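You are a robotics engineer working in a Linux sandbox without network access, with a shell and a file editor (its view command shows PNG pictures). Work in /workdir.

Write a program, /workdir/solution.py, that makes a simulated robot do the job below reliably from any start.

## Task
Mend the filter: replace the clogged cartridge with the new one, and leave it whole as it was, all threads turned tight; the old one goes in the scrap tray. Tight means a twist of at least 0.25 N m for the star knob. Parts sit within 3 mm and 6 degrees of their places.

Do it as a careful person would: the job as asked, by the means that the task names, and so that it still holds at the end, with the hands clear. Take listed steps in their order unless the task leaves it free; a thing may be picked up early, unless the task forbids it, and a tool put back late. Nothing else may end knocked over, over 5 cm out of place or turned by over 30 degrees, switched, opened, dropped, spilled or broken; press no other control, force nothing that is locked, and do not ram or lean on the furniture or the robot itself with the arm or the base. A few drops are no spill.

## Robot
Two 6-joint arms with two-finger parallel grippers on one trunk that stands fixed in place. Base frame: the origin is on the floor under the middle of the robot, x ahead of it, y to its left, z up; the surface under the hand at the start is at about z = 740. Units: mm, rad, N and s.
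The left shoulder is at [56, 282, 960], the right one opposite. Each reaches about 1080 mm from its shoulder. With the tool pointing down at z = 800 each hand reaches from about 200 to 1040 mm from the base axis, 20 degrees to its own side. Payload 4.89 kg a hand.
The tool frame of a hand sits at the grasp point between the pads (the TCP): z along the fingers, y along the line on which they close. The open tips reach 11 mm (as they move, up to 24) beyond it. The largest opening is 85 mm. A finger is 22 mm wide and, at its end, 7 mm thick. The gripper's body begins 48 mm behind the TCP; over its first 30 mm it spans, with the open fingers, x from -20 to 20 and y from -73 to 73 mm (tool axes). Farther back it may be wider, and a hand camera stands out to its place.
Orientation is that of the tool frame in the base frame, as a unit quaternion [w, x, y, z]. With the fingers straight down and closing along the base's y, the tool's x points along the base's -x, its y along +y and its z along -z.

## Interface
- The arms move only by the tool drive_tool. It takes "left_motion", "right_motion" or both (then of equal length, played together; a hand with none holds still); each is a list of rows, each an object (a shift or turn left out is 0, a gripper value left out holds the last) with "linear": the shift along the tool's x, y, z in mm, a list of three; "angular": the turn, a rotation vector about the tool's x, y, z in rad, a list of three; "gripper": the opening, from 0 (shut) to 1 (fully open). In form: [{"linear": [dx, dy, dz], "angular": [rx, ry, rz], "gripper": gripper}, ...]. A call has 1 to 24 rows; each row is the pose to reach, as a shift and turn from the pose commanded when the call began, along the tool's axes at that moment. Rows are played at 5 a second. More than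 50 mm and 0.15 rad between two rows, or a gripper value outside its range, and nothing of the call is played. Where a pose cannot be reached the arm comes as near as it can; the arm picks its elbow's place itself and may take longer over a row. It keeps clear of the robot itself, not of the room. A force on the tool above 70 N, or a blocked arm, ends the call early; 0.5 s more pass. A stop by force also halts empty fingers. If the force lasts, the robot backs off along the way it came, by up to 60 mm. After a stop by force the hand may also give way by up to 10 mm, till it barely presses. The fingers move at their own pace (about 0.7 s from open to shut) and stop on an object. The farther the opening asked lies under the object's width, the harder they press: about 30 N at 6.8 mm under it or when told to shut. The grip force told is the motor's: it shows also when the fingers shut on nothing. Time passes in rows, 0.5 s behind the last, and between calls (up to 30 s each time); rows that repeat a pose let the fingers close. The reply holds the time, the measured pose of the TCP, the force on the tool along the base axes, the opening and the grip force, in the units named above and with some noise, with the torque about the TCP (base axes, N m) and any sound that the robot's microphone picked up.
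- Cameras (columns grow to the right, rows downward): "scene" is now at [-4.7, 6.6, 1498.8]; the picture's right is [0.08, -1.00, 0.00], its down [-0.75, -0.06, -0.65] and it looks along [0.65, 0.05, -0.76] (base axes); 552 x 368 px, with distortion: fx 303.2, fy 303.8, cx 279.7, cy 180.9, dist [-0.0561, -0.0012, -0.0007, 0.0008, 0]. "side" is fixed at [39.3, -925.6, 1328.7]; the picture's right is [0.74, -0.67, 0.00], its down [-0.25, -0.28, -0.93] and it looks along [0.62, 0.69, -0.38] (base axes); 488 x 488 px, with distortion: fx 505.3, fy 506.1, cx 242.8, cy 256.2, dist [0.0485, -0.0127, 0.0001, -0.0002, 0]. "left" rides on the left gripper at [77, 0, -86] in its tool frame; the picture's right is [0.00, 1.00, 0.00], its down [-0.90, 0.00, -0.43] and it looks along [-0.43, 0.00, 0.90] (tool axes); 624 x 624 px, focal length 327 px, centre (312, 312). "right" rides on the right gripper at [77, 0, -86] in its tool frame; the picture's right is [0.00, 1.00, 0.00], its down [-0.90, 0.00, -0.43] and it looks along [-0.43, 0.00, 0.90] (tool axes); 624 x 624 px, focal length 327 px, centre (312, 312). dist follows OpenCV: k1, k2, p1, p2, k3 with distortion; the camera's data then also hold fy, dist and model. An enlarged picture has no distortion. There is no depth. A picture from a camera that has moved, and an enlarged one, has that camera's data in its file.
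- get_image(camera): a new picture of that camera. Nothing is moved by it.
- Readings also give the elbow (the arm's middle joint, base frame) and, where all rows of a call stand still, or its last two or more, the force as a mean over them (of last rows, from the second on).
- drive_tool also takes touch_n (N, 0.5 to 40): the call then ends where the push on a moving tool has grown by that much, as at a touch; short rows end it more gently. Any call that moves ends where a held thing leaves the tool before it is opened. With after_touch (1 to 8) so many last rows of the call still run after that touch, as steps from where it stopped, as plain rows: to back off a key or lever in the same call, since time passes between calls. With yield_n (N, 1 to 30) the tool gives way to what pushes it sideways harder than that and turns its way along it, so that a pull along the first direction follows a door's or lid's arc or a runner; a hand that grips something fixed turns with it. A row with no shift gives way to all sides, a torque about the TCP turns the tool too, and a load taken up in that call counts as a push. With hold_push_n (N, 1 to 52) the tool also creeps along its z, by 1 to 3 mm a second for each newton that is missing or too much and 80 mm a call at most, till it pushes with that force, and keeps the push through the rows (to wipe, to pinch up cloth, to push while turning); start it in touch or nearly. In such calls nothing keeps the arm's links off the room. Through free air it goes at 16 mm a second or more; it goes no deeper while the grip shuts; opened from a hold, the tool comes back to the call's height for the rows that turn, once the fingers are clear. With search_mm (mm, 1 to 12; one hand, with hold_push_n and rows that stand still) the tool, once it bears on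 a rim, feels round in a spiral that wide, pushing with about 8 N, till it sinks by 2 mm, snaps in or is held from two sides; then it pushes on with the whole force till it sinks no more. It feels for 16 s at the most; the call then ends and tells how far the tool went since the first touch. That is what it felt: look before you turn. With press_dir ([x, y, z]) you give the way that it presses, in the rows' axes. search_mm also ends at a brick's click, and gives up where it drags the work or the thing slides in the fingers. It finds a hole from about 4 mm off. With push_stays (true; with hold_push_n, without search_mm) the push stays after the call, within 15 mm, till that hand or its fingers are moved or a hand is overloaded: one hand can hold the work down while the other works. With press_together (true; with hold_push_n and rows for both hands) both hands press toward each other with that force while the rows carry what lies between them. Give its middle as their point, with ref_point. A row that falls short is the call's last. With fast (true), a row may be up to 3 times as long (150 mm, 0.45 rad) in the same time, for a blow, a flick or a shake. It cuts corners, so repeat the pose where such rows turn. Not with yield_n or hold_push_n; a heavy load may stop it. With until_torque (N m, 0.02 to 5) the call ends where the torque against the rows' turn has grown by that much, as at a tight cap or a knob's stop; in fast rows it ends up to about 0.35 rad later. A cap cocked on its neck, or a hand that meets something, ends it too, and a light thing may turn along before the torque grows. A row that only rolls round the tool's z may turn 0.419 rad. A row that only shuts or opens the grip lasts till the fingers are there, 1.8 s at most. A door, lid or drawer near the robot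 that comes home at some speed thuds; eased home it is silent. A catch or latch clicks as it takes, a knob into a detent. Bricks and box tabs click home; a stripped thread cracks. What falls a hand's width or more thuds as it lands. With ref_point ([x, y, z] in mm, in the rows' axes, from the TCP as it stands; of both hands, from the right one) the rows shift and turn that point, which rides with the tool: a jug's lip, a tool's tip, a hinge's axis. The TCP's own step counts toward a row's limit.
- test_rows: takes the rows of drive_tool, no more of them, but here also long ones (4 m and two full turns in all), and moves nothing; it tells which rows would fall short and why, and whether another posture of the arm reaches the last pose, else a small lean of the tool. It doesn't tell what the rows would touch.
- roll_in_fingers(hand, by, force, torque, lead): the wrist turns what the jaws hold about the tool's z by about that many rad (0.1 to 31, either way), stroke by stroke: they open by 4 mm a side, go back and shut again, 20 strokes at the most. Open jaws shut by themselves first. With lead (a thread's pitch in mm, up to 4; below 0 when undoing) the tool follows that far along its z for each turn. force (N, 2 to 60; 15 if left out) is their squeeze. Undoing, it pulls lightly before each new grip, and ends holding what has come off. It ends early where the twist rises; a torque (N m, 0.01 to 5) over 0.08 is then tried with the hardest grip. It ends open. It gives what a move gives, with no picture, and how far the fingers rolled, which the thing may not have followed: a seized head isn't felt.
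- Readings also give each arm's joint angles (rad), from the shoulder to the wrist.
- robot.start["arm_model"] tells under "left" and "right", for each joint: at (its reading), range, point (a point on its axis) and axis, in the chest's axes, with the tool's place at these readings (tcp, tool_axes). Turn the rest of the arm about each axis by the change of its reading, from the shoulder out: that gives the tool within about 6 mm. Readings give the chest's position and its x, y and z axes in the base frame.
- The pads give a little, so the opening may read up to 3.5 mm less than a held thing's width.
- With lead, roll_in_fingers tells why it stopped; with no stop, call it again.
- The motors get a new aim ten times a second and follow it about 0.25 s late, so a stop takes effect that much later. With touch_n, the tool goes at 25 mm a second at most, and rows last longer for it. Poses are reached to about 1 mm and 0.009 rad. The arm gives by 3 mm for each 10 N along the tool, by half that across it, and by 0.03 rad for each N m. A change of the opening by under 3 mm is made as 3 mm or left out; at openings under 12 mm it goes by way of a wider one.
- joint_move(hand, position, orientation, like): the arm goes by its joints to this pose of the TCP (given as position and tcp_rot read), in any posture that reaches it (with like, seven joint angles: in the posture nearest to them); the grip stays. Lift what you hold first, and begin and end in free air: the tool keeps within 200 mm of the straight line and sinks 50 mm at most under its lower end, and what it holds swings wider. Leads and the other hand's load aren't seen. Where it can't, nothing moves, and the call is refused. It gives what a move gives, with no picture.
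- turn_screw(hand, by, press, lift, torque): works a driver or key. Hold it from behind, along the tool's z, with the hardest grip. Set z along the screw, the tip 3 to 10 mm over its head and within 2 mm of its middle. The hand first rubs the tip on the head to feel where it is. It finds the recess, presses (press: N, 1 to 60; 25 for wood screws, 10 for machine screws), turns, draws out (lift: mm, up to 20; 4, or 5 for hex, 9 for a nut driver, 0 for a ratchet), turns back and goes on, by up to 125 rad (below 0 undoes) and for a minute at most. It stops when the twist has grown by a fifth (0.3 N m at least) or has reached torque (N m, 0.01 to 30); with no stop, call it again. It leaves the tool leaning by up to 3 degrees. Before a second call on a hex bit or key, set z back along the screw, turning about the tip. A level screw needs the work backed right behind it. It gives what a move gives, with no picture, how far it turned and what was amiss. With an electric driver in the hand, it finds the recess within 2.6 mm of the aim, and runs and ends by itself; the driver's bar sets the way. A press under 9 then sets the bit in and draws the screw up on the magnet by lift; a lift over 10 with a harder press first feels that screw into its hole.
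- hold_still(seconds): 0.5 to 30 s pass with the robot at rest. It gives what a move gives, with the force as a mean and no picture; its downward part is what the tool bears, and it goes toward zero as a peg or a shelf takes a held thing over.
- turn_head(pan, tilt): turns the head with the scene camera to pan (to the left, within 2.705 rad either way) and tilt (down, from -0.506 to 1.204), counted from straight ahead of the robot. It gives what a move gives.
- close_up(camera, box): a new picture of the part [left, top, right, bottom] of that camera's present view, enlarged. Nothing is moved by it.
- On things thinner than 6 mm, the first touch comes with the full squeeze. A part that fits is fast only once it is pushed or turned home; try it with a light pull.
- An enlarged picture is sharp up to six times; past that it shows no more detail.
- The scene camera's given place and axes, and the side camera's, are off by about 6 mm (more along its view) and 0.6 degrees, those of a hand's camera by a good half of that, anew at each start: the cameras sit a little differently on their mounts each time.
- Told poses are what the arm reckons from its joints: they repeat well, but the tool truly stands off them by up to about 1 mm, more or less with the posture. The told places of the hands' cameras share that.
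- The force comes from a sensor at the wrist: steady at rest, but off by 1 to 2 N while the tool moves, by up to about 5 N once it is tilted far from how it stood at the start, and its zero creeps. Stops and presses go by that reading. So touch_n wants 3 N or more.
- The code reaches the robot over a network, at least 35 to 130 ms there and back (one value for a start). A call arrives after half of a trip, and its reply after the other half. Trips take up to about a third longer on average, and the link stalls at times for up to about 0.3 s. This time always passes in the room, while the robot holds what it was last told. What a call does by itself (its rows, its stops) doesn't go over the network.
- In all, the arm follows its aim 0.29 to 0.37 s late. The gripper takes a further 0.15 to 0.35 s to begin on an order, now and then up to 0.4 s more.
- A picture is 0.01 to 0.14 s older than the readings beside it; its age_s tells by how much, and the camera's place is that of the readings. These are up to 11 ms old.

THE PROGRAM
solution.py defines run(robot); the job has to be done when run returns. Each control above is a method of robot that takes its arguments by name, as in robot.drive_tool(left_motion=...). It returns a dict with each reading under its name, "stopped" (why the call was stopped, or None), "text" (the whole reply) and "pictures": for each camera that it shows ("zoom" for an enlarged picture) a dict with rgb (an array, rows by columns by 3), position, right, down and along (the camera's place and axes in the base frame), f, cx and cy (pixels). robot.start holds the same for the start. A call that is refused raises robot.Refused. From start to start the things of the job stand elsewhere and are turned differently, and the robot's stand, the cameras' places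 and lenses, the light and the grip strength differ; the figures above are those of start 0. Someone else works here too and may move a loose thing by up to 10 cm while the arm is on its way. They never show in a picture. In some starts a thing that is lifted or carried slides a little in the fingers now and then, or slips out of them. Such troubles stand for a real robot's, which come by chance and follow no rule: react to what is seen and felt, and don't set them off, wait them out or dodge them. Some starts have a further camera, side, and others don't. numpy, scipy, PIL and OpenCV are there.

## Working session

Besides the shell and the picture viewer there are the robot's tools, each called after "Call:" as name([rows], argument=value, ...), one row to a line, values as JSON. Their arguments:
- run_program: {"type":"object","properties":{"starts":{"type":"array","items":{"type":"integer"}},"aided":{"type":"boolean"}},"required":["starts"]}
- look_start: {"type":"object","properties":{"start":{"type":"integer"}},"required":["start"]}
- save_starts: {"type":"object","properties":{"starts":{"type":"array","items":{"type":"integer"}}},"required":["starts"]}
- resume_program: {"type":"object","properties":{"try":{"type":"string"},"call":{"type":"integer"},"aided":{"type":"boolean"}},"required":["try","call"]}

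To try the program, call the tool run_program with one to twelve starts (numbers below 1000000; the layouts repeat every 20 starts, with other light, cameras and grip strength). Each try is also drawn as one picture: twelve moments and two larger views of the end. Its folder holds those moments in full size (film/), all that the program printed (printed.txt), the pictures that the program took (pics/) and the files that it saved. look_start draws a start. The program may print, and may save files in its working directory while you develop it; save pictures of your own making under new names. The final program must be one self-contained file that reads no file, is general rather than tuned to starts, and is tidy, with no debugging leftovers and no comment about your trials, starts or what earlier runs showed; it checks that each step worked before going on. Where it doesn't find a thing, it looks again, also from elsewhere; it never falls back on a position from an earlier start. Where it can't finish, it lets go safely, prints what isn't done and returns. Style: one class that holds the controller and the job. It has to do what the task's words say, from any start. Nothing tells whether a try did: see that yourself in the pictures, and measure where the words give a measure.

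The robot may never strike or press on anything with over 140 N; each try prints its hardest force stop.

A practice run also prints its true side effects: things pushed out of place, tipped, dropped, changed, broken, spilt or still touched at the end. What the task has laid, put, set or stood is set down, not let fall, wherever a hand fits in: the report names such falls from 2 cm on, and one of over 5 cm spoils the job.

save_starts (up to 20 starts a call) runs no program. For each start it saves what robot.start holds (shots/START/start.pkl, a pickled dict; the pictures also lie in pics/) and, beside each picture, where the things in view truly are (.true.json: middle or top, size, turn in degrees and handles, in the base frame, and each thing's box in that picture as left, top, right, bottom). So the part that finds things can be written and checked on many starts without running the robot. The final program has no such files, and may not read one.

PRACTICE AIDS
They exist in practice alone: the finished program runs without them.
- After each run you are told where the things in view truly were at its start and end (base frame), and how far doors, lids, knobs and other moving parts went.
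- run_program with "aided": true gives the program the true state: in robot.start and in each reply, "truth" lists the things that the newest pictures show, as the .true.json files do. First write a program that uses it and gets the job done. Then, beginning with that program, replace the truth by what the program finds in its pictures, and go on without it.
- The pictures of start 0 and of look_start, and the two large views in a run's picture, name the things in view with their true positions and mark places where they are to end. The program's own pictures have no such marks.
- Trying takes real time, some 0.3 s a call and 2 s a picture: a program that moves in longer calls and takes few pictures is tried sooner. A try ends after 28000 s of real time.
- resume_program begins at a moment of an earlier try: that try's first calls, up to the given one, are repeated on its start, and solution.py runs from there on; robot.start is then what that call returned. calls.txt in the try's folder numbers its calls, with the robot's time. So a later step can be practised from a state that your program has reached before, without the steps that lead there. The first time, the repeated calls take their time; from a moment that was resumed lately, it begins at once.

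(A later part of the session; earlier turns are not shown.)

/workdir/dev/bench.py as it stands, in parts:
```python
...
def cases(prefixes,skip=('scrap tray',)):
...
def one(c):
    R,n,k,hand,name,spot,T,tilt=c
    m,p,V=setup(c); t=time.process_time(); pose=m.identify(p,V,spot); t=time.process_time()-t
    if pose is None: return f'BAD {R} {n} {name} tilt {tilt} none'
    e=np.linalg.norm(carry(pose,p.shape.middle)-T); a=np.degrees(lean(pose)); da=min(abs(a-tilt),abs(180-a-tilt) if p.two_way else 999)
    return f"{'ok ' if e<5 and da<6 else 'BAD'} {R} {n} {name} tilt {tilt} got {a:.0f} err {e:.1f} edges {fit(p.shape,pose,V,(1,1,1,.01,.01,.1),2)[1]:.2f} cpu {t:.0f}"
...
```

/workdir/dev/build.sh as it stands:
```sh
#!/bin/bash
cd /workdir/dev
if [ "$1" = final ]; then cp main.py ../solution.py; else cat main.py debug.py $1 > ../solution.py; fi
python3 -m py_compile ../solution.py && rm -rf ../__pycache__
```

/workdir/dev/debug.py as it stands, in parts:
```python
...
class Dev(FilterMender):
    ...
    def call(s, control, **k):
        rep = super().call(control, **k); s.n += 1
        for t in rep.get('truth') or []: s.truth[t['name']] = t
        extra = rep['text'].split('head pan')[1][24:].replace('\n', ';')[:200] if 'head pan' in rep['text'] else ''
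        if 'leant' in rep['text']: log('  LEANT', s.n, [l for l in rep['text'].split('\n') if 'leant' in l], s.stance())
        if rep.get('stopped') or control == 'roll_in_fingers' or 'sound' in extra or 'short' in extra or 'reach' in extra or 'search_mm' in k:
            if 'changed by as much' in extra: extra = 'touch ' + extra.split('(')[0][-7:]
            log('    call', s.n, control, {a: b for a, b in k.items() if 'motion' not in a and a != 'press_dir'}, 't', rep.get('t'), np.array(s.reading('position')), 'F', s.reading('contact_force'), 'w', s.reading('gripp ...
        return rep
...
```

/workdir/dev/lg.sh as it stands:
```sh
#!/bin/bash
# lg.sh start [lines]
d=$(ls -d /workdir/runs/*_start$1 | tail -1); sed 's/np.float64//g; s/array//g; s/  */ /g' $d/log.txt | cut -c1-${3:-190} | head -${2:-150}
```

View /workdir/pics/m.png

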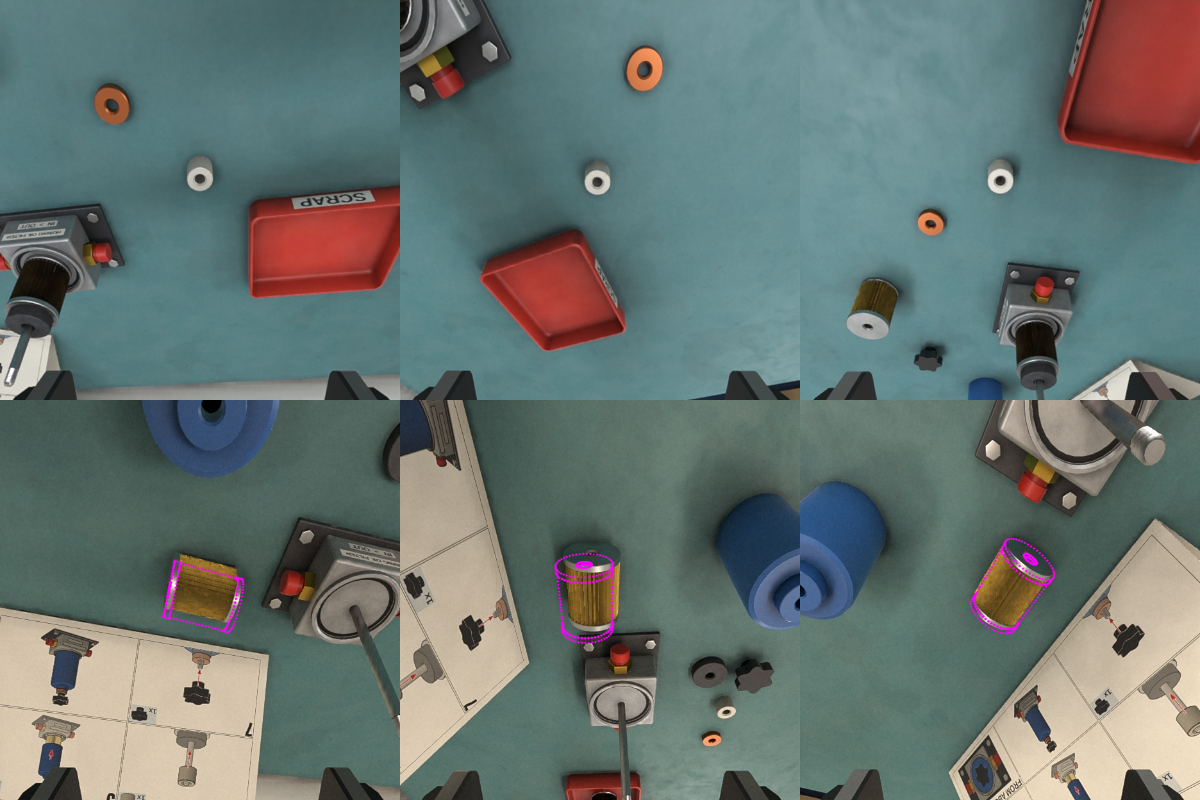

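```bash
cd /workdir/dev && cat > t_b.py <<'EOF'
from bench import *
for c in cases(['030_start23', '033_start33']):
    if c[1] in (202, 327):
        print(c[3], '->', one((*c[:3], 'left' if c[3] == 'right' else 'right', *c[4:])))
EOF
OMP_NUM_THREADS=2 python3 t_b.py; sed -i "s/or 'search_mm' in k:/or 'hold_push_n' in k:/" debug.py; ./build.sh x_drop.py
```

```text
right -> ok  030_start23 202 spacer sleeve tilt 180 got 0 err 1.6 edges 0.63 cpu 8
left -> ok  033_start33 327 new cartridge tilt 90 got 90 err 1.5 edges 0.57 cpu 10
```

Call:
run_program(starts=[22,26,35,36,37,38], aided=true)

```text
start 22: the program ran to its end; ended at 1021 s after 345 calls; force stops 0; side effects: none; picture: runs/034_start22/film.png
truly, at the start (base frame, mm): new cartridge middle [925.0, -77.0, 769.0], turned -92.0 degrees; filter bowl middle [790.0, -100.0, 837.0], turned -90.0 degrees; sealing collar middle [790.0, -100.0, 894.0], turned -90.0 degrees; star knob middle [790.0, -100.0, 911.0], turned -90.0 degrees; scrap top [820.0, 180.0, 744.0], turned -90.0 degrees
truly, at the end (base frame, mm): new cartridge middle [790.0, -100.0, 813.0], turned -77.0 degrees; filter bowl middle [790.0, -100.0, 837.0], turned -89.0 degrees; sealing collar middle [790.0, -100.0, 894.0], turned 42.0 degrees; star knob middle [790.0, -100.0, 911.0], turned 59.0 degrees; clogged cartridge middle [825.0, 180.0, 773.0], turned -72.0 degrees; scrap top [825.0, 181.0, 744.0], turned -88.0 degrees
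The filter is mended.

start 26: the program ran to its end; ended at 1220 s after 404 calls; force stops 0; side effects: none; picture: runs/034_start26/film.png
truly, at the start (base frame, mm): new cartridge middle [715.0, -296.0, 769.0], turned -88.0 degrees; filter bowl middle [690.0, -100.0, 837.0], turned -90.0 degrees; sealing collar middle [690.0, -100.0, 894.0], turned -90.0 degrees; star knob middle [690.0, -100.0, 911.0], turned -90.0 degrees; scrap top [720.0, 180.0, 744.0], turned -90.0 degrees; scrap tray middle [720.0, 180.0, 755.0], turned -90.0 degrees
truly, at the end (base frame, mm): new cartridge middle [690.0, -100.0, 813.0], turned -37.0 degrees; filter bowl middle [690.0, -100.0, 837.0], turned -90.0 degrees; sealing collar middle [690.0, -100.0, 894.0], turned -89.0 degrees; star knob middle [690.0, -100.0, 911.0], turned 0.0 degrees; clogged cartridge middle [722.0, 183.0, 773.0], turned -72.0 degrees; scrap top [720.0, 180.0, 744.0], turned -90.0 degrees
The filter is mended.

start 35: the program ran to its end; ended at 1128 s after 379 calls; force stops 0; side effects: none; picture: runs/034_start35/film.png
truly, at the start (base frame, mm): new cartridge middle [625.0, -241.0, 769.0], turned 40.0 degrees; filter bowl middle [690.0, -50.0, 837.0], turned -90.0 degrees; sealing collar middle [690.0, -50.0, 894.0], turned -90.0 degrees; star knob middle [690.0, -50.0, 911.0], turned -90.0 degrees; scrap top [720.0, 230.0, 744.0], turned -90.0 degrees; leaflet middle [902.0, -269.0, 873.0], turned -92.0 degrees
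truly, at the end (base frame, mm): new cartridge middle [691.0, -50.0, 813.0], turned 56.0 degrees; filter bowl middle [690.0, -50.0, 837.0], turned -160.0 degrees; sealing collar middle [690.0, -50.0, 894.0], turned -121.0 degrees; star knob middle [690.0, -50.0, 911.0], turned 64.0 degrees; clogged cartridge middle [719.0, 230.0, 773.0], turned -74.0 degrees; scrap top [720.0, 230.0, 744.0], turned -90.0 degrees
The filter is mended.

start 36: the program ran to its end; ended at 1105 s after 371 calls; force stops 0; side effects: none; picture: runs/034_start36/film.png
truly, at the start (base frame, mm): new cartridge middle [680.0, -250.0, 769.0], turned 93.0 degrees; filter bowl middle [740.0, -50.0, 837.0], turned -90.0 degrees; sealing collar middle [740.0, -50.0, 894.0], turned -90.0 degrees; star knob middle [740.0, -50.0, 911.0], turned -90.0 degrees; scrap top [770.0, 230.0, 744.0], turned -90.0 degrees; scrap tray middle [770.0, 230.0, 755.0], turned -90.0 degrees
truly, at the end (base frame, mm): new cartridge middle [741.0, -50.0, 813.0], turned 108.0 degrees; filter bowl middle [740.0, -50.0, 837.0], turned -82.0 degrees; sealing collar middle [740.0, -50.0, 894.0], turned -81.0 degrees; star knob middle [740.0, -50.0, 911.0], turned 59.0 degrees; clogged cartridge middle [769.0, 231.0, 773.0], turned -74.0 degrees; scrap top [770.0, 230.0, 744.0], turned -90.0 degrees
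The filter is mended.

start 37: the program ran to its end; ended at 1073 s after 359 calls; force stops 0; side effects: none; picture: runs/034_start37/film.png
truly, at the start (base frame, mm): new cartridge middle [717.0, -174.0, 769.0], turned -96.0 degrees; filter bowl middle [790.0, 0.0, 837.0], turned -90.0 degrees; sealing collar middle [790.0, 0.0, 894.0], turned -90.0 degrees; star knob middle [790.0, 0.0, 911.0], turned -90.0 degrees; scrap top [820.0, 280.0, 744.0], turned -90.0 degrees; scrap tray middle [820.0, 280.0, 755.0], turned -90.0 degrees
truly, at the end (base frame, mm): new cartridge middle [790.0, 0.0, 813.0], turned -85.0 degrees; filter bowl middle [790.0, -1.0, 837.0], turned -91.0 degrees; sealing collar middle [790.0, 0.0, 894.0], turned -86.0 degrees; star knob middle [790.0, 0.0, 911.0], turned 41.0 degrees; clogged cartridge middle [820.0, 281.0, 773.0], turned -75.0 degrees; scrap top [820.0, 280.0, 744.0], turned -90.0 degrees
The filter is mended.

start 38: the program ran to its end; ended at 1122 s after 377 calls; force stops 0; side effects: none; picture: runs/034_start38/film.png
truly, at the start (base frame, mm): new cartridge middle [675.0, -187.0, 769.0], turned 149.0 degrees; filter bowl middle [690.0, -100.0, 837.0], turned -90.0 degrees; sealing collar middle [690.0, -100.0, 894.0], turned -90.0 degrees; star knob middle [690.0, -100.0, 911.0], turned -90.0 degrees; scrap top [720.0, 180.0, 744.0], turned -90.0 degrees; scrap tray middle [720.0, 180.0, 755.0], turned -90.0 degrees
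truly, at the end (base frame, mm): new cartridge middle [691.0, -100.0, 813.0], turned 119.0 degrees; filter bowl middle [691.0, -100.0, 837.0], turned -85.0 degrees; sealing collar middle [690.0, -100.0, 894.0], turned -153.0 degrees; star knob middle [690.0, -100.0, 911.0], turned -155.0 degrees; clogged cartridge middle [721.0, 180.0, 773.0], turned -72.0 degrees; scrap top [720.0, 180.0, 744.0], turned -90.0 degrees
The filter is mended.
```

```bash
cd /workdir/dev && ./build.sh final; for d in ../runs/034_*; do echo "== $(basename $d)"; grep -E "FAIL|SHORT|LEANT|work_free|feel_for|Traceback" $d/log.txt | grep -v "slipped out" | sed 's/  */ /g' | cut -c1-150 | head -6; grep hold_push $d/log.txt | tail -2 | sed 's/  */ /g' | cut -c1-110; done
```

```text
== 034_start22
 call 325 drive_tool {'hold_push_n': 4} t 831.1 [ 790.6 -101.2 936. ] F [-7.6, -4.8, 2.1] w 40.3 
 call 326 drive_tool {'hold_push_n': 4} t 835.4 [ 789.4 -101.7 935.4] F [-2.0, 1.8, 2.7] w 40.3 
== 034_start26
 call 387 drive_tool {'hold_push_n': 4} t 1029.9 [ 688.9 -100.3 935.3] F [6.2, -2.5, 2.9] w 40.5 
 call 388 drive_tool {'hold_push_n': 4} t 1034.1 [ 689.9 -100.1 934.8] F [2.9, -2.8, 3.0] w 40.5 
== 034_start35
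 call 362 drive_tool {'hold_push_n': 4} t 942.5 [690.3 -50.5 936.1] F [-6.5, -2.9, 1.8] w 40.3 
 call 363 drive_tool {'hold_push_n': 4} t 946.6 [690. -50.7 935.8] F [-3.8, -1.8, 4.2] w 40.3 
== 034_start36
 call 356 drive_tool {'hold_push_n': 4} t 925.2 [739.8 -49.2 935.2] F [1.1, 5.7, 3.5] w 39.2 
 call 357 drive_tool {'hold_push_n': 4} t 929.4 [740.2 -49.3 934.4] F [4.8, -0.9, 4.9] w 39.2 
== 034_start37
 call 343 drive_tool {'hold_push_n': 4} t 886.2 [789.5 -0.4 936. ] F [-6.8, 3.0, 2.6] w 40.1 
 call 344 drive_tool {'hold_push_n': 4} t 890.4 [790.2 0.2 935.7] F [3.8, 4.1, 4.5] w 40.1 
== 034_start38
 call 360 drive_tool {'hold_push_n': 4} t 938.7 [ 690.3 -100.1 935.6] F [-2.3, -3.3, 2.8] w 40.4 
 call 361 drive_tool {'hold_push_n': 4} t 942.8 [ 690.2 -100.3 935.4] F [-5.5, -3.2, 3.4] w 40.4 
```

```bash
cd /workdir && cmp dev/main.py solution.py && echo same && md5sum solution.py && grep -nE "truth|open\(|imwrite|pickle|json|sleep" solution.py; grep -n "print(" solution.py
```

```text
same
a5d8f0f787a59d3dcce2baad34ac35ba  solution.py
477:            print('The filter is mended.')
479:            print(f'Stopped: {trouble}. Not done: ' + '; '.join(step[0] for step in steps) + '.')
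571:            print(f'The hand is not clear: {trouble}.')
```

Call:
run_program(starts=[1001,1002,1003,1004,1005,1006,1007,1008,1009,1010])

```text
start 1001: the program ran to its end; ended at 857 s after 276 calls; force stops 0; side effects: none; picture: runs/035_start1001/film.png
truly, at the start (base frame, mm): new cartridge middle [704.0, -72.0, 769.0], turned 140.0 degrees; filter bowl middle [790.0, 50.0, 837.0], turned -90.0 degrees; sealing collar middle [790.0, 50.0, 894.0], turned -90.0 degrees; star knob middle [790.0, 50.0, 911.0], turned -90.0 degrees; scrap top [820.0, 330.0, 744.0], turned -90.0 degrees; scrap tray middle [820.0, 330.0, 755.0], turned -90.0 degrees
truly, at the end (base frame, mm): new cartridge middle [791.0, 50.0, 813.0], turned 142.0 degrees; filter bowl middle [790.0, 49.0, 837.0], turned -91.0 degrees; sealing collar middle [790.0, 50.0, 894.0], turned -91.0 degrees; star knob middle [790.0, 50.0, 911.0], turned 61.0 degrees; clogged cartridge middle [822.0, 329.0, 773.0], turned -69.0 degrees; scrap top [820.0, 330.0, 744.0], turned -90.0 degrees
The filter is mended.

start 1002: the program ran to its end; ended at 1081 s after 374 calls; force stops 0; side effects: none; picture: runs/035_start1002/film.png
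truly, at the start (base frame, mm): new cartridge middle [925.0, -77.0, 769.0], turned -92.0 degrees; filter bowl middle [790.0, -100.0, 837.0], turned -90.0 degrees; sealing collar middle [790.0, -100.0, 894.0], turned -90.0 degrees; star knob middle [790.0, -100.0, 911.0], turned -90.0 degrees; scrap top [820.0, 180.0, 744.0], turned -90.0 degrees
truly, at the end (base frame, mm): new cartridge middle [790.0, -100.0, 813.0], turned -77.0 degrees; filter bowl middle [790.0, -100.0, 837.0], turned -82.0 degrees; sealing collar middle [790.0, -101.0, 894.0], turned -88.0 degrees; star knob middle [790.0, -100.0, 911.0], turned 36.0 degrees; clogged cartridge middle [820.0, 182.0, 773.0], turned -74.0 degrees; scrap top [820.0, 180.0, 744.0], turned -90.0 degrees
The filter is mended.

start 1003: the program ran to its end; ended at 855 s after 272 calls; force stops 0; side effects: none; picture: runs/035_start1003/film.png
truly, at the start (base frame, mm): new cartridge middle [551.0, 43.0, 769.0], turned 83.0 degrees; filter bowl middle [740.0, 50.0, 837.0], turned -90.0 degrees; sealing collar middle [740.0, 50.0, 894.0], turned -90.0 degrees; star knob middle [740.0, 50.0, 911.0], turned -90.0 degrees; scrap top [770.0, 330.0, 744.0], turned -90.0 degrees
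truly, at the end (base frame, mm): new cartridge middle [741.0, 50.0, 813.0], turned 89.0 degrees; filter bowl middle [740.0, 49.0, 837.0], turned -91.0 degrees; sealing collar middle [740.0, 50.0, 894.0], turned -94.0 degrees; star knob middle [740.0, 50.0, 911.0], turned 88.0 degrees; clogged cartridge middle [770.0, 329.0, 773.0], turned -69.0 degrees; scrap top [770.0, 330.0, 744.0], turned -90.0 degrees
The filter is mended.

start 1004: the program ran to its end; ended at 1027 s after 344 calls; force stops 0; side effects: none; picture: runs/035_start1004/film.png
truly, at the start (base frame, mm): new cartridge middle [527.0, -139.0, 769.0], turned 143.0 degrees; filter bowl middle [640.0, 0.0, 837.0], turned -90.0 degrees; sealing collar middle [640.0, 0.0, 894.0], turned -90.0 degrees; star knob middle [640.0, 0.0, 911.0], turned -90.0 degrees; scrap top [670.0, 280.0, 744.0], turned -90.0 degrees; leaflet middle [802.0, -367.0, 873.0], turned -99.0 degrees
truly, at the end (base frame, mm): new cartridge middle [641.0, 0.0, 813.0], turned 165.0 degrees; filter bowl middle [640.0, 0.0, 837.0], turned -88.0 degrees; sealing collar middle [640.0, -1.0, 894.0], turned 180.0 degrees; star knob middle [640.0, 0.0, 911.0], turned 56.0 degrees; clogged cartridge middle [672.0, 279.0, 773.0], turned -88.0 degrees; scrap top [670.0, 280.0, 744.0], turned -90.0 degrees
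The filter is mended.

start 1005: the program ran to its end; ended at 885 s after 273 calls; force stops 0; side effects: none; picture: runs/035_start1005/film.png
truly, at the start (base frame, mm): new cartridge middle [805.0, -36.0, 769.0], turned -149.0 degrees; filter bowl middle [790.0, -150.0, 837.0], turned -90.0 degrees; sealing collar middle [790.0, -150.0, 894.0], turned -90.0 degrees; star knob middle [790.0, -150.0, 911.0], turned -90.0 degrees; scrap top [820.0, 130.0, 744.0], turned -90.0 degrees
truly, at the end (base frame, mm): new cartridge middle [790.0, -150.0, 813.0], turned -156.0 degrees; filter bowl middle [790.0, -151.0, 837.0], turned -90.0 degrees; sealing collar middle [791.0, -150.0, 894.0], turned -91.0 degrees; star knob middle [790.0, -150.0, 911.0], turned 57.0 degrees; clogged cartridge middle [822.0, 132.0, 773.0], turned -74.0 degrees; scrap top [820.0, 130.0, 744.0], turned -90.0 degrees
The filter is mended.

start 1006: the program ran to its end; ended at 893 s after 272 calls; force stops 0; side effects: none; picture: runs/035_start1006/film.png
truly, at the start (base frame, mm): new cartridge middle [715.0, -296.0, 769.0], turned -88.0 degrees; filter bowl middle [690.0, -100.0, 837.0], turned -90.0 degrees; sealing collar middle [690.0, -100.0, 894.0], turned -90.0 degrees; star knob middle [690.0, -100.0, 911.0], turned -90.0 degrees; scrap top [720.0, 180.0, 744.0], turned -90.0 degrees; leaflet middle [937.0, -432.0, 873.0], turned -85.0 degrees; scrap tray middle [720.0, 180.0, 755.0], turned -90.0 degrees
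truly, at the end (base frame, mm): new cartridge middle [690.0, -100.0, 813.0], turned -70.0 degrees; filter bowl middle [690.0, -100.0, 837.0], turned -89.0 degrees; sealing collar middle [690.0, -100.0, 894.0], turned -90.0 degrees; star knob middle [690.0, -100.0, 911.0], turned 41.0 degrees; clogged cartridge middle [721.0, 180.0, 773.0], turned -72.0 degrees; scrap top [720.0, 180.0, 744.0], turned -90.0 degrees
The filter is mended.

start 1007: the program ran to its end; ended at 866 s after 274 calls; force stops 0; side effects: none; picture: runs/035_start1007/film.png
truly, at the start (base frame, mm): new cartridge middle [549.0, -330.0, 769.0], turned -154.0 degrees; filter bowl middle [640.0, -100.0, 837.0], turned -90.0 degrees; sealing collar middle [640.0, -100.0, 894.0], turned -90.0 degrees; star knob middle [640.0, -100.0, 911.0], turned -90.0 degrees; scrap top [670.0, 180.0, 744.0], turned -90.0 degrees; scrap tray middle [670.0, 180.0, 755.0], turned -90.0 degrees; leaflet middle [827.0, -415.0, 873.0], turned -107.0 degrees
truly, at the end (base frame, mm): new cartridge middle [640.0, -100.0, 813.0], turned -125.0 degrees; filter bowl middle [641.0, -100.0, 837.0], turned -89.0 degrees; sealing collar middle [640.0, -100.0, 894.0], turned -88.0 degrees; star knob middle [640.0, -100.0, 911.0], turned 35.0 degrees; clogged cartridge middle [672.0, 182.0, 773.0], turned -63.0 degrees; scrap top [670.0, 180.0, 744.0], turned -90.0 degrees
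The filter is mended.

start 1008: the program ran to its end; ended at 1283 s after 459 calls; force stops 0; side effects: none; picture: runs/035_start1008/film.png
truly, at the start (base frame, mm): new cartridge middle [643.0, -306.0, 769.0], turned -25.0 degrees; filter bowl middle [690.0, -50.0, 837.0], turned -90.0 degrees; sealing collar middle [690.0, -50.0, 894.0], turned -90.0 degrees; star knob middle [690.0, -50.0, 911.0], turned -90.0 degrees; scrap top [720.0, 230.0, 744.0], turned -90.0 degrees
truly, at the end (base frame, mm): new cartridge middle [690.0, -50.0, 813.0], turned -52.0 degrees; filter bowl middle [690.0, -50.0, 837.0], turned -25.0 degrees; sealing collar middle [690.0, -50.0, 894.0], turned -89.0 degrees; star knob middle [690.0, -50.0, 911.0], turned 43.0 degrees; clogged cartridge middle [722.0, 232.0, 773.0], turned -74.0 degrees; scrap top [720.0, 230.0, 744.0], turned -90.0 degrees
The filter is mended.

start 1009: the program ran to its end; ended at 873 s after 288 calls; force stops 0; side effects: none; picture: runs/035_start1009/film.png
truly, at the start (base frame, mm): new cartridge middle [651.0, -167.0, 769.0], turned 59.0 degrees; filter bowl middle [640.0, -50.0, 837.0], turned -90.0 degrees; sealing collar middle [640.0, -50.0, 894.0], turned -90.0 degrees; star knob middle [640.0, -50.0, 911.0], turned -90.0 degrees; scrap top [670.0, 230.0, 744.0], turned -90.0 degrees; scrap tray middle [670.0, 230.0, 755.0], turned -90.0 degrees; leaflet middle [872.0, -338.0, 873.0], turned -93.0 degrees
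truly, at the end (base frame, mm): new cartridge middle [640.0, -51.0, 813.0], turned 67.0 degrees; filter bowl middle [640.0, -50.0, 837.0], turned -88.0 degrees; sealing collar middle [640.0, -50.0, 894.0], turned -90.0 degrees; star knob middle [640.0, -50.0, 911.0], turned 50.0 degrees; clogged cartridge middle [672.0, 229.0, 773.0], turned -90.0 degrees; scrap top [670.0, 230.0, 744.0], turned -90.0 degrees
The filter is mended.

start 1010: the program ran to its end; ended at 920 s after 285 calls; force stops 0; side effects: none; picture: runs/035_start1010/film.png
truly, at the start (base frame, mm): new cartridge middle [547.0, -54.0, 769.0], turned -105.0 degrees; filter bowl middle [640.0, 50.0, 837.0], turned -90.0 degrees; sealing collar middle [640.0, 50.0, 894.0], turned -90.0 degrees; star knob middle [640.0, 50.0, 911.0], turned -90.0 degrees; scrap top [670.0, 330.0, 744.0], turned -90.0 degrees; leaflet middle [816.0, -251.0, 873.0], turned -75.0 degrees
truly, at the end (base frame, mm): new cartridge middle [641.0, 50.0, 813.0], turned -94.0 degrees; filter bowl middle [641.0, 50.0, 837.0], turned -90.0 degrees; sealing collar middle [640.0, 50.0, 894.0], turned -92.0 degrees; star knob middle [640.0, 50.0, 911.0], turned 61.0 degrees; clogged cartridge middle [671.0, 330.0, 773.0], turned -88.0 degrees; scrap top [670.0, 330.0, 744.0], turned -90.0 degrees
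The filter is mended.
```

```bash
cd /workdir/runs && for d in 035_*; do echo "$d slips-out at: $(grep hold_still $d/calls.txt | awk '{printf "call %s (%s s) ", $1, $2}') head looks: $(grep -c turn_head $d/calls.txt) rolls: $(grep -c roll_in $d/calls.txt)"; done
```

```text
035_start1001 slips-out at:  head looks: 0 rolls: 6
035_start1002 slips-out at: call 112 (431.5 s)  head looks: 0 rolls: 6
035_start1003 slips-out at:  head looks: 0 rolls: 6
035_start1004 slips-out at: call 154 (523.1 s) call 268 (740.2 s)  head looks: 0 rolls: 6
035_start1005 slips-out at:  head looks: 0 rolls: 6
035_start1006 slips-out at:  head looks: 0 rolls: 6
035_start1007 slips-out at:  head looks: 0 rolls: 6
035_start1008 slips-out at: call 98 (405.7 s) call 204 (641.0 s) call 244 (730.5 s) call 298 (854.4 s)  head looks: 0 rolls: 6
035_start1009 slips-out at:  head looks: 0 rolls: 6
035_start1010 slips-out at:  head looks: 0 rolls: 6
```

View /workdir/runs/035_start1008/film.png

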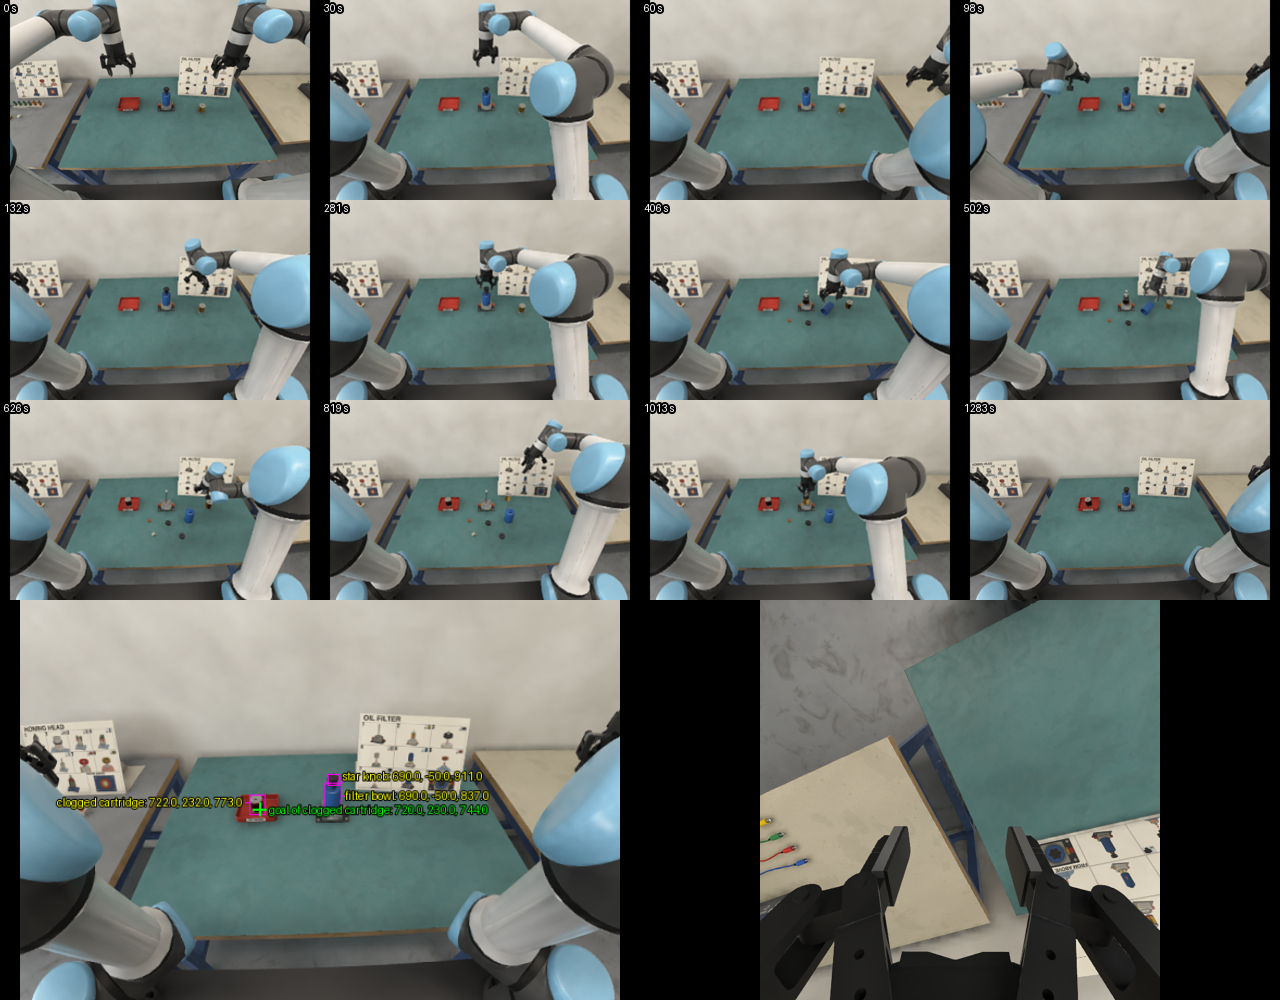

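```bash
cd /workdir/dev && ./build.sh
```

```text
(no output)
```

Call:
run_program(starts=[1008,1004], aided=true)

```text
start 1008: the program ran to its end; ended at 856 s after 281 calls; force stops 0; side effects: none; picture: runs/036_start1008/film.png
truly, at the start (base frame, mm): new cartridge middle [643.0, -306.0, 769.0], turned -25.0 degrees; filter bowl middle [690.0, -50.0, 837.0], turned -90.0 degrees; sealing collar middle [690.0, -50.0, 894.0], turned -90.0 degrees; star knob middle [690.0, -50.0, 911.0], turned -90.0 degrees; scrap top [720.0, 230.0, 744.0], turned -90.0 degrees
truly, at the end (base frame, mm): new cartridge middle [690.0, -50.0, 813.0], turned -3.0 degrees; filter bowl middle [690.0, -49.0, 837.0], turned -89.0 degrees; sealing collar middle [690.0, -50.0, 894.0], turned -88.0 degrees; star knob middle [690.0, -50.0, 911.0], turned 43.0 degrees; clogged cartridge middle [721.0, 233.0, 773.0], turned -73.0 degrees; scrap top [720.0, 230.0, 744.0], turned -90.0 degrees
The filter is mended.

start 1004: the program ran to its end; ended at 1017 s after 340 calls; force stops 0; side effects: none; picture: runs/036_start1004/film.png
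truly, at the start (base frame, mm): new cartridge middle [527.0, -139.0, 769.0], turned 143.0 degrees; filter bowl middle [640.0, 0.0, 837.0], turned -90.0 degrees; sealing collar middle [640.0, 0.0, 894.0], turned -90.0 degrees; star knob middle [640.0, 0.0, 911.0], turned -90.0 degrees; scrap top [670.0, 280.0, 744.0], turned -90.0 degrees; leaflet middle [802.0, -367.0, 873.0], turned -99.0 degrees
truly, at the end (base frame, mm): new cartridge middle [640.0, 0.0, 813.0], turned 158.0 degrees; filter bowl middle [640.0, 0.0, 837.0], turned -91.0 degrees; sealing collar middle [640.0, 0.0, 894.0], turned -91.0 degrees; star knob middle [640.0, 0.0, 911.0], turned 50.0 degrees; clogged cartridge middle [671.0, 280.0, 773.0], turned -89.0 degrees; scrap top [670.0, 280.0, 744.0], turned -90.0 degrees
The filter is mended.
```

```bash
cd /workdir/dev && ./build.sh final; md5sum ../solution.py; for k in 1008 1004; do echo == $k; ./lg.sh $k 400 175 | grep -B5 "FAIL" | grep -v "^ *recover" | cut -c1-175 | head -26; done
```

```text
a5d8f0f787a59d3dcce2baad34ac35ba  ../solution.py
== 1008
== 1004
 call 162 drive_tool {'touch_n': 8} t 533.5 [637.6 0.8 838. ] F [-0.4, -0.1, 2.3] w 46.0 touch row 8 
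 fit new cartridge 1 OK edges 0.72 fill 0.96 [641.16 0.1 815.31] lean 0.001 err [1.16 0.1 2.31] tilt 0 n 165 cpu 0.1
bring swarf magnet rod t 536.2 n 165 left
 plan swarf magnet rod -> left [ 548.23 -263.92 765.77 -0.79 0. ] 54.0 rod cpu 0.2
 fit swarf magnet 1 OK edges 0.79 fill 1.00 [ 547.55 -263.42 749. ] lean 0.003 err [ 0.55 -0.42 3. ] tilt 0 n 169 cpu 0.1
 FAIL bring the jaws did not close on the swarf magnet n 173
--
bring spacer sleeve rod t 641.5 n 219 right
 plan spacer sleeve rod -> right [403.79 87.83 767.19 0.76 0. ] 38.0 rod cpu 0.2
 fit spacer sleeve 1 OK edges 0.82 fill 0.98 [403.14 88. 752.26] lean 0.001 err [ 0.14 -0. 3.26] tilt 0 n 223 cpu 0.1
 put_on_rod spacer sleeve t 656.6 n 226 right
 call 227 drive_tool {} t 659.1 [474.6 61.4 908.5] F [0.3, 0.4, -0.7] w 13.7 eard: thud;stopped in row 8 (right hand): the held thing left the tool; the commanded pose is now 
 FAIL put_on_rod the spacer sleeve slipped out of the jaws n 229
```

```bash
cd /workdir/dev && ./lg.sh 1004 400 175 | grep -A16 "did not close" | grep -i "magnet" | head -6; sed -n 166,175p ../runs/036_start1004/calls.txt | tr '\n' ';'; grep -h -A16 "did not close" ../runs/025_start10/log.txt | grep -i "magnet" | sed 's/  */ /g' | cut -c1-150 | head -5;  grep -h -B2 "did not close" ../runs/025_start10/log.txt | sed 's/  */ /g' | cut -c1-150 | head -2
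```

```text
 FAIL bring the jaws did not close on the swarf magnet n 173
bring swarf magnet rod t 552.8 n 174 left
 find swarf magnet t 581.7 n 191 left
 fit swarf magnet 3 OK edges 0.66 fill 1.00 [ 543.48 -352.2 746.19] lean 0.022 err [ 0.48 -0.2 0.19] tilt 0 n 201 cpu 4.1
 plan swarf magnet rod -> right [ 543.48 -352.2 765.25 -0.14 0. ] 54.0 rod cpu 0.1
 fit swarf magnet 1 OK edges 0.77 fill 1.00 [ 543.03 -351.93 748.73] lean 0.002 err [0.03 0.07 2.73] tilt 0 n 205 cpu 0.1
166 538.0 s drive_tool;167 541.6 s drive_tool;168 545.1 s drive_tool;169 545.2 s close_up;170 546.3 s drive_tool;171 549.1 s drive_tool;172 550.5 s drive_tool;173 551.8 s drive_tool;174 552.8 s drive_tool;175 554.1 s drive_tool; FAIL bring the jaws did not close on the swarf magnet n 353
bring swarf magnet rod t 881.3 n 354 left
 find swarf magnet t 908.0 n 370 left
 fit swarf magnet 3 OK edges 0.56 fill 1.00 [737.03 153.14 744.36] lean 0.031 err [ 0.03 1.14 -1.64] tilt 0 n 379 cpu 4.3
 plan swarf magnet rod -> left [737.03 153.14 764.44 -0.19 0. ] 54.0 rod cpu 0.1
 plan swarf magnet rod -> left [788.62 103.86 764.44 -0.24 0. ] 54.0 rod cpu 0.1
 fit swarf magnet 1 OK edges 0.80 fill 1.00 [788.47 103.52 747.18] lean 0.008 err [-0.53 0.52 1.18] tilt 0 n 349 cpu 0.1
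```

Call:
run_program(starts=[1011,1012,1013,1014,1015,1016,1017,1018,1019,1020])

```text
start 1011: the program ran to its end; ended at 955 s after 300 calls; force stops 0; side effects: none; picture: runs/037_start1011/film.png
truly, at the start (base frame, mm): new cartridge middle [558.0, -253.0, 769.0], turned -132.0 degrees; filter bowl middle [690.0, 0.0, 837.0], turned -90.0 degrees; sealing collar middle [690.0, 0.0, 894.0], turned -90.0 degrees; star knob middle [690.0, 0.0, 911.0], turned -90.0 degrees; scrap top [720.0, 280.0, 744.0], turned -90.0 degrees; scrap tray middle [720.0, 280.0, 755.0], turned -90.0 degrees
truly, at the end (base frame, mm): new cartridge middle [690.0, 0.0, 813.0], turned -111.0 degrees; filter bowl middle [690.0, 0.0, 837.0], turned -90.0 degrees; sealing collar middle [691.0, 0.0, 894.0], turned -90.0 degrees; star knob middle [690.0, 0.0, 911.0], turned 71.0 degrees; clogged cartridge middle [721.0, 280.0, 773.0], turned -75.0 degrees; scrap top [720.0, 280.0, 744.0], turned -90.0 degrees
The filter is mended.

start 1012: the program ran to its end; ended at 843 s after 268 calls; force stops 0; side effects: none; picture: runs/037_start1012/film.png
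truly, at the start (base frame, mm): new cartridge middle [467.0, -34.0, 769.0], turned -175.0 degrees; filter bowl middle [640.0, 50.0, 837.0], turned -90.0 degrees; sealing collar middle [640.0, 50.0, 894.0], turned -90.0 degrees; star knob middle [640.0, 50.0, 911.0], turned -90.0 degrees; scrap top [670.0, 330.0, 744.0], turned -90.0 degrees; leaflet middle [753.0, -273.0, 873.0], turned -86.0 degrees
truly, at the end (base frame, mm): new cartridge middle [640.0, 50.0, 813.0], turned -160.0 degrees; filter bowl middle [640.0, 49.0, 837.0], turned -91.0 degrees; sealing collar middle [640.0, 50.0, 894.0], turned -91.0 degrees; star knob middle [640.0, 50.0, 911.0], turned 63.0 degrees; clogged cartridge middle [672.0, 329.0, 773.0], turned -88.0 degrees; scrap top [670.0, 330.0, 744.0], turned -90.0 degrees
The filter is mended.

start 1013: the program ran to its end; ended at 888 s after 272 calls; force stops 0; side effects: none; picture: runs/037_start1013/film.png
truly, at the start (base frame, mm): new cartridge middle [792.0, -130.0, 769.0], turned 94.0 degrees; filter bowl middle [740.0, 0.0, 837.0], turned -90.0 degrees; sealing collar middle [740.0, 0.0, 894.0], turned -90.0 degrees; star knob middle [740.0, 0.0, 911.0], turned -90.0 degrees; scrap top [770.0, 280.0, 744.0], turned -90.0 degrees; scrap tray middle [770.0, 280.0, 755.0], turned -90.0 degrees
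truly, at the end (base frame, mm): new cartridge middle [741.0, 0.0, 813.0], turned 111.0 degrees; filter bowl middle [741.0, 0.0, 837.0], turned -90.0 degrees; sealing collar middle [740.0, 0.0, 894.0], turned -89.0 degrees; star knob middle [740.0, 0.0, 911.0], turned 42.0 degrees; clogged cartridge middle [770.0, 281.0, 773.0], turned -75.0 degrees; scrap top [770.0, 280.0, 744.0], turned -90.0 degrees
The filter is mended.

start 1014: the program ran to its end; ended at 904 s after 280 calls; force stops 0; side effects: none; picture: runs/037_start1014/film.png
truly, at the start (base frame, mm): new cartridge middle [556.0, -29.0, 769.0], turned -138.0 degrees; filter bowl middle [740.0, 0.0, 837.0], turned -90.0 degrees; sealing collar middle [740.0, 0.0, 894.0], turned -90.0 degrees; star knob middle [740.0, 0.0, 911.0], turned -90.0 degrees; scrap top [770.0, 280.0, 744.0], turned -90.0 degrees
truly, at the end (base frame, mm): new cartridge middle [740.0, -1.0, 813.0], turned -127.0 degrees; filter bowl middle [740.0, -1.0, 837.0], turned -89.0 degrees; sealing collar middle [740.0, -1.0, 894.0], turned -91.0 degrees; star knob middle [740.0, 0.0, 911.0], turned 56.0 degrees; clogged cartridge middle [772.0, 280.0, 773.0], turned -69.0 degrees; scrap top [770.0, 280.0, 744.0], turned -90.0 degrees
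The filter is mended.

start 1015: the program ran to its end; ended at 925 s after 282 calls; force stops 0; side effects: none; picture: runs/037_start1015/film.png
truly, at the start (base frame, mm): new cartridge middle [625.0, -241.0, 769.0], turned 40.0 degrees; filter bowl middle [690.0, -50.0, 837.0], turned -90.0 degrees; sealing collar middle [690.0, -50.0, 894.0], turned -90.0 degrees; star knob middle [690.0, -50.0, 911.0], turned -90.0 degrees; scrap top [720.0, 230.0, 744.0], turned -90.0 degrees; scrap tray middle [720.0, 230.0, 755.0], turned -90.0 degrees
truly, at the end (base frame, mm): new cartridge middle [691.0, -50.0, 813.0], turned 20.0 degrees; filter bowl middle [690.0, -50.0, 837.0], turned -89.0 degrees; sealing collar middle [690.0, -50.0, 894.0], turned -89.0 degrees; star knob middle [690.0, -50.0, 911.0], turned 44.0 degrees; clogged cartridge middle [720.0, 229.0, 773.0], turned -74.0 degrees; scrap top [720.0, 230.0, 744.0], turned -90.0 degrees
The filter is mended.

start 1016: the program ran to its end; ended at 880 s after 273 calls; force stops 0; side effects: none; picture: runs/037_start1016/film.png
truly, at the start (base frame, mm): new cartridge middle [680.0, -250.0, 769.0], turned 93.0 degrees; filter bowl middle [740.0, -50.0, 837.0], turned -90.0 degrees; sealing collar middle [740.0, -50.0, 894.0], turned -90.0 degrees; star knob middle [740.0, -50.0, 911.0], turned -90.0 degrees; scrap top [770.0, 230.0, 744.0], turned -90.0 degrees; scrap tray middle [770.0, 230.0, 755.0], turned -90.0 degrees
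truly, at the end (base frame, mm): new cartridge middle [740.0, -51.0, 813.0], turned 108.0 degrees; filter bowl middle [741.0, -50.0, 837.0], turned -86.0 degrees; sealing collar middle [740.0, -50.0, 894.0], turned -89.0 degrees; star knob middle [740.0, -50.0, 911.0], turned 34.0 degrees; clogged cartridge middle [773.0, 231.0, 773.0], turned -72.0 degrees; scrap top [770.0, 230.0, 744.0], turned -90.0 degrees
The filter is mended.

start 1017: the program ran to its end; ended at 871 s after 279 calls; force stops 0; side effects: none; picture: runs/037_start1017/film.png
truly, at the start (base frame, mm): new cartridge middle [717.0, -174.0, 769.0], turned -96.0 degrees; filter bowl middle [790.0, 0.0, 837.0], turned -90.0 degrees; sealing collar middle [790.0, 0.0, 894.0], turned -90.0 degrees; star knob middle [790.0, 0.0, 911.0], turned -90.0 degrees; scrap top [820.0, 280.0, 744.0], turned -90.0 degrees
truly, at the end (base frame, mm): new cartridge middle [790.0, 0.0, 813.0], turned -101.0 degrees; filter bowl middle [790.0, 0.0, 837.0], turned -85.0 degrees; sealing collar middle [790.0, 0.0, 894.0], turned -88.0 degrees; star knob middle [790.0, 0.0, 911.0], turned 39.0 degrees; clogged cartridge middle [821.0, 282.0, 773.0], turned -74.0 degrees; scrap top [820.0, 280.0, 744.0], turned -90.0 degrees
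The filter is mended.

start 1018: the program ran to its end; ended at 876 s after 275 calls; force stops 0; side effects: none; picture: runs/037_start1018/film.png
truly, at the start (base frame, mm): new cartridge middle [675.0, -187.0, 769.0], turned 149.0 degrees; filter bowl middle [690.0, -100.0, 837.0], turned -90.0 degrees; sealing collar middle [690.0, -100.0, 894.0], turned -90.0 degrees; star knob middle [690.0, -100.0, 911.0], turned -90.0 degrees; scrap top [720.0, 180.0, 744.0], turned -90.0 degrees
truly, at the end (base frame, mm): new cartridge middle [690.0, -100.0, 813.0], turned 134.0 degrees; filter bowl middle [690.0, -100.0, 837.0], turned -90.0 degrees; sealing collar middle [690.0, -100.0, 894.0], turned -89.0 degrees; star knob middle [690.0, -100.0, 911.0], turned 48.0 degrees; clogged cartridge middle [721.0, 179.0, 773.0], turned -72.0 degrees; scrap top [720.0, 180.0, 744.0], turned -90.0 degrees
The filter is mended.

start 1019: the program ran to its end; ended at 909 s after 267 calls; force stops 0; side effects: none; picture: runs/037_start1019/film.png
truly, at the start (base frame, mm): new cartridge middle [646.0, -39.0, 769.0], turned 141.0 degrees; filter bowl middle [740.0, 50.0, 837.0], turned -90.0 degrees; sealing collar middle [740.0, 50.0, 894.0], turned -90.0 degrees; star knob middle [740.0, 50.0, 911.0], turned -90.0 degrees; scrap top [770.0, 330.0, 744.0], turned -90.0 degrees
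truly, at the end (base frame, mm): new cartridge middle [741.0, 50.0, 813.0], turned 149.0 degrees; filter bowl middle [741.0, 50.0, 837.0], turned -90.0 degrees; sealing collar middle [741.0, 50.0, 894.0], turned -91.0 degrees; star knob middle [740.0, 50.0, 911.0], turned 63.0 degrees; clogged cartridge middle [771.0, 330.0, 773.0], turned -70.0 degrees; scrap top [770.0, 330.0, 744.0], turned -90.0 degrees
The filter is mended.

start 1020: the program ran to its end; ended at 974 s after 322 calls; force stops 0; side effects: none; picture: runs/037_start1020/film.png
truly, at the start (base frame, mm): new cartridge middle [509.0, -194.0, 769.0], turned -63.0 degrees; filter bowl middle [690.0, -50.0, 837.0], turned -90.0 degrees; sealing collar middle [690.0, -50.0, 894.0], turned -90.0 degrees; star knob middle [690.0, -50.0, 911.0], turned -90.0 degrees; scrap top [720.0, 230.0, 744.0], turned -90.0 degrees; scrap tray middle [720.0, 230.0, 755.0], turned -90.0 degrees
truly, at the end (base frame, mm): new cartridge middle [691.0, -50.0, 813.0], turned -45.0 degrees; filter bowl middle [691.0, -50.0, 837.0], turned -85.0 degrees; sealing collar middle [690.0, -50.0, 894.0], turned -90.0 degrees; star knob middle [690.0, -50.0, 911.0], turned 54.0 degrees; clogged cartridge middle [720.0, 230.0, 773.0], turned -69.0 degrees; scrap top [720.0, 230.0, 744.0], turned -90.0 degrees
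The filter is mended.
```

```bash
cd /workdir; md5sum solution.py dev/main.py; cd runs && for d in 035_* 037_*; do echo $d $(grep -c hold_still $d/calls.txt) $(wc -l < $d/calls.txt) "| $(tr '\n' ';' < $d/printed.txt | cut -c1-300)"; done
```

```text
a5d8f0f787a59d3dcce2baad34ac35ba  solution.py
a5d8f0f787a59d3dcce2baad34ac35ba  dev/main.py
035_start1001 0 276 | The filter is mended.;
035_start1002 1 374 | The filter is mended.;
035_start1003 0 272 | The filter is mended.;
035_start1004 2 344 | The filter is mended.;
035_start1005 0 273 | The filter is mended.;
035_start1006 0 272 | The filter is mended.;
035_start1007 0 274 | The filter is mended.;
035_start1008 4 459 | The filter is mended.;
035_start1009 0 288 | The filter is mended.;
035_start1010 0 285 | The filter is mended.;
037_start1011 1 300 | The filter is mended.;
037_start1012 0 268 | The filter is mended.;
037_start1013 0 272 | The filter is mended.;
037_start1014 0 280 | The filter is mended.;
037_start1015 0 282 | The filter is mended.;
037_start1016 0 273 | The filter is mended.;
037_start1017 0 279 | The filter is mended.;
037_start1018 0 275 | The filter is mended.;
037_start1019 0 267 | The filter is mended.;
037_start1020 2 322 | The filter is mended.;
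```

```bash
cd /workdir; grep -n "hold_still" solution.py; grep -n "open(\|truth\|import " solution.py; grep -n "#" solution.py | head -80; ls runs | tail -30
```

```text
1287:            self.call('hold_still', seconds=2)
7:from collections import deque
8:from functools import lru_cache
9:from itertools import product
10:from types import SimpleNamespace as Record
12:import cv2
13:import numpy as np
14:from scipy.spatial.transform import Rotation
16:TABLE = 740.0        # nominal height of the bench
17:ROD_TIP = 171.0      # height of the filter's rod over the bench
18:TRAY_FLOOR = 4.0     # height of the tray's floor
19:LOOSE = 106.0        # height of the tallest loose part
20:TALL = 290.0         # height assumed for whatever else covers the mat
21:PITCH = 1.25         # of the knob's thread
22:TORQUE = 0.5         # N m, asked of the knob
23:CELL = 4.0           # of the bench map
24:GIRTH = 60.0         # radius of the forearm and the wrist joints
25:FOLD = 0.66          # sine of how far the hand may lean toward its own wrist housing
31:SPINS = (0.0, 0.35, -0.35)   # first guesses for the turn of the knob's six lobes
34:# Colour ranges relative to the mat: log(red / green), log(blue / green) and log brightness.
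47:# Geometry
135:# The hand
159:# Shapes: stacks of rings about an axis
282:# Pictures
465:    # The job
573:    # Picking and placing
759:    # The star knob
804:    # Planning
976:    # Seeing
1224:    # Moving
033_start33
033_start34
034_start22
034_start26
034_start35
034_start36
034_start37
034_start38
035_start1001
035_start1002
035_start1003
035_start1004
035_start1005
035_start1006
035_start1007
035_start1008
035_start1009
035_start1010
036_start1004
036_start1008
037_start1011
037_start1012
037_start1013
037_start1014
037_start1015
037_start1016
037_start1017
037_start1018
037_start1019
037_start1020
```

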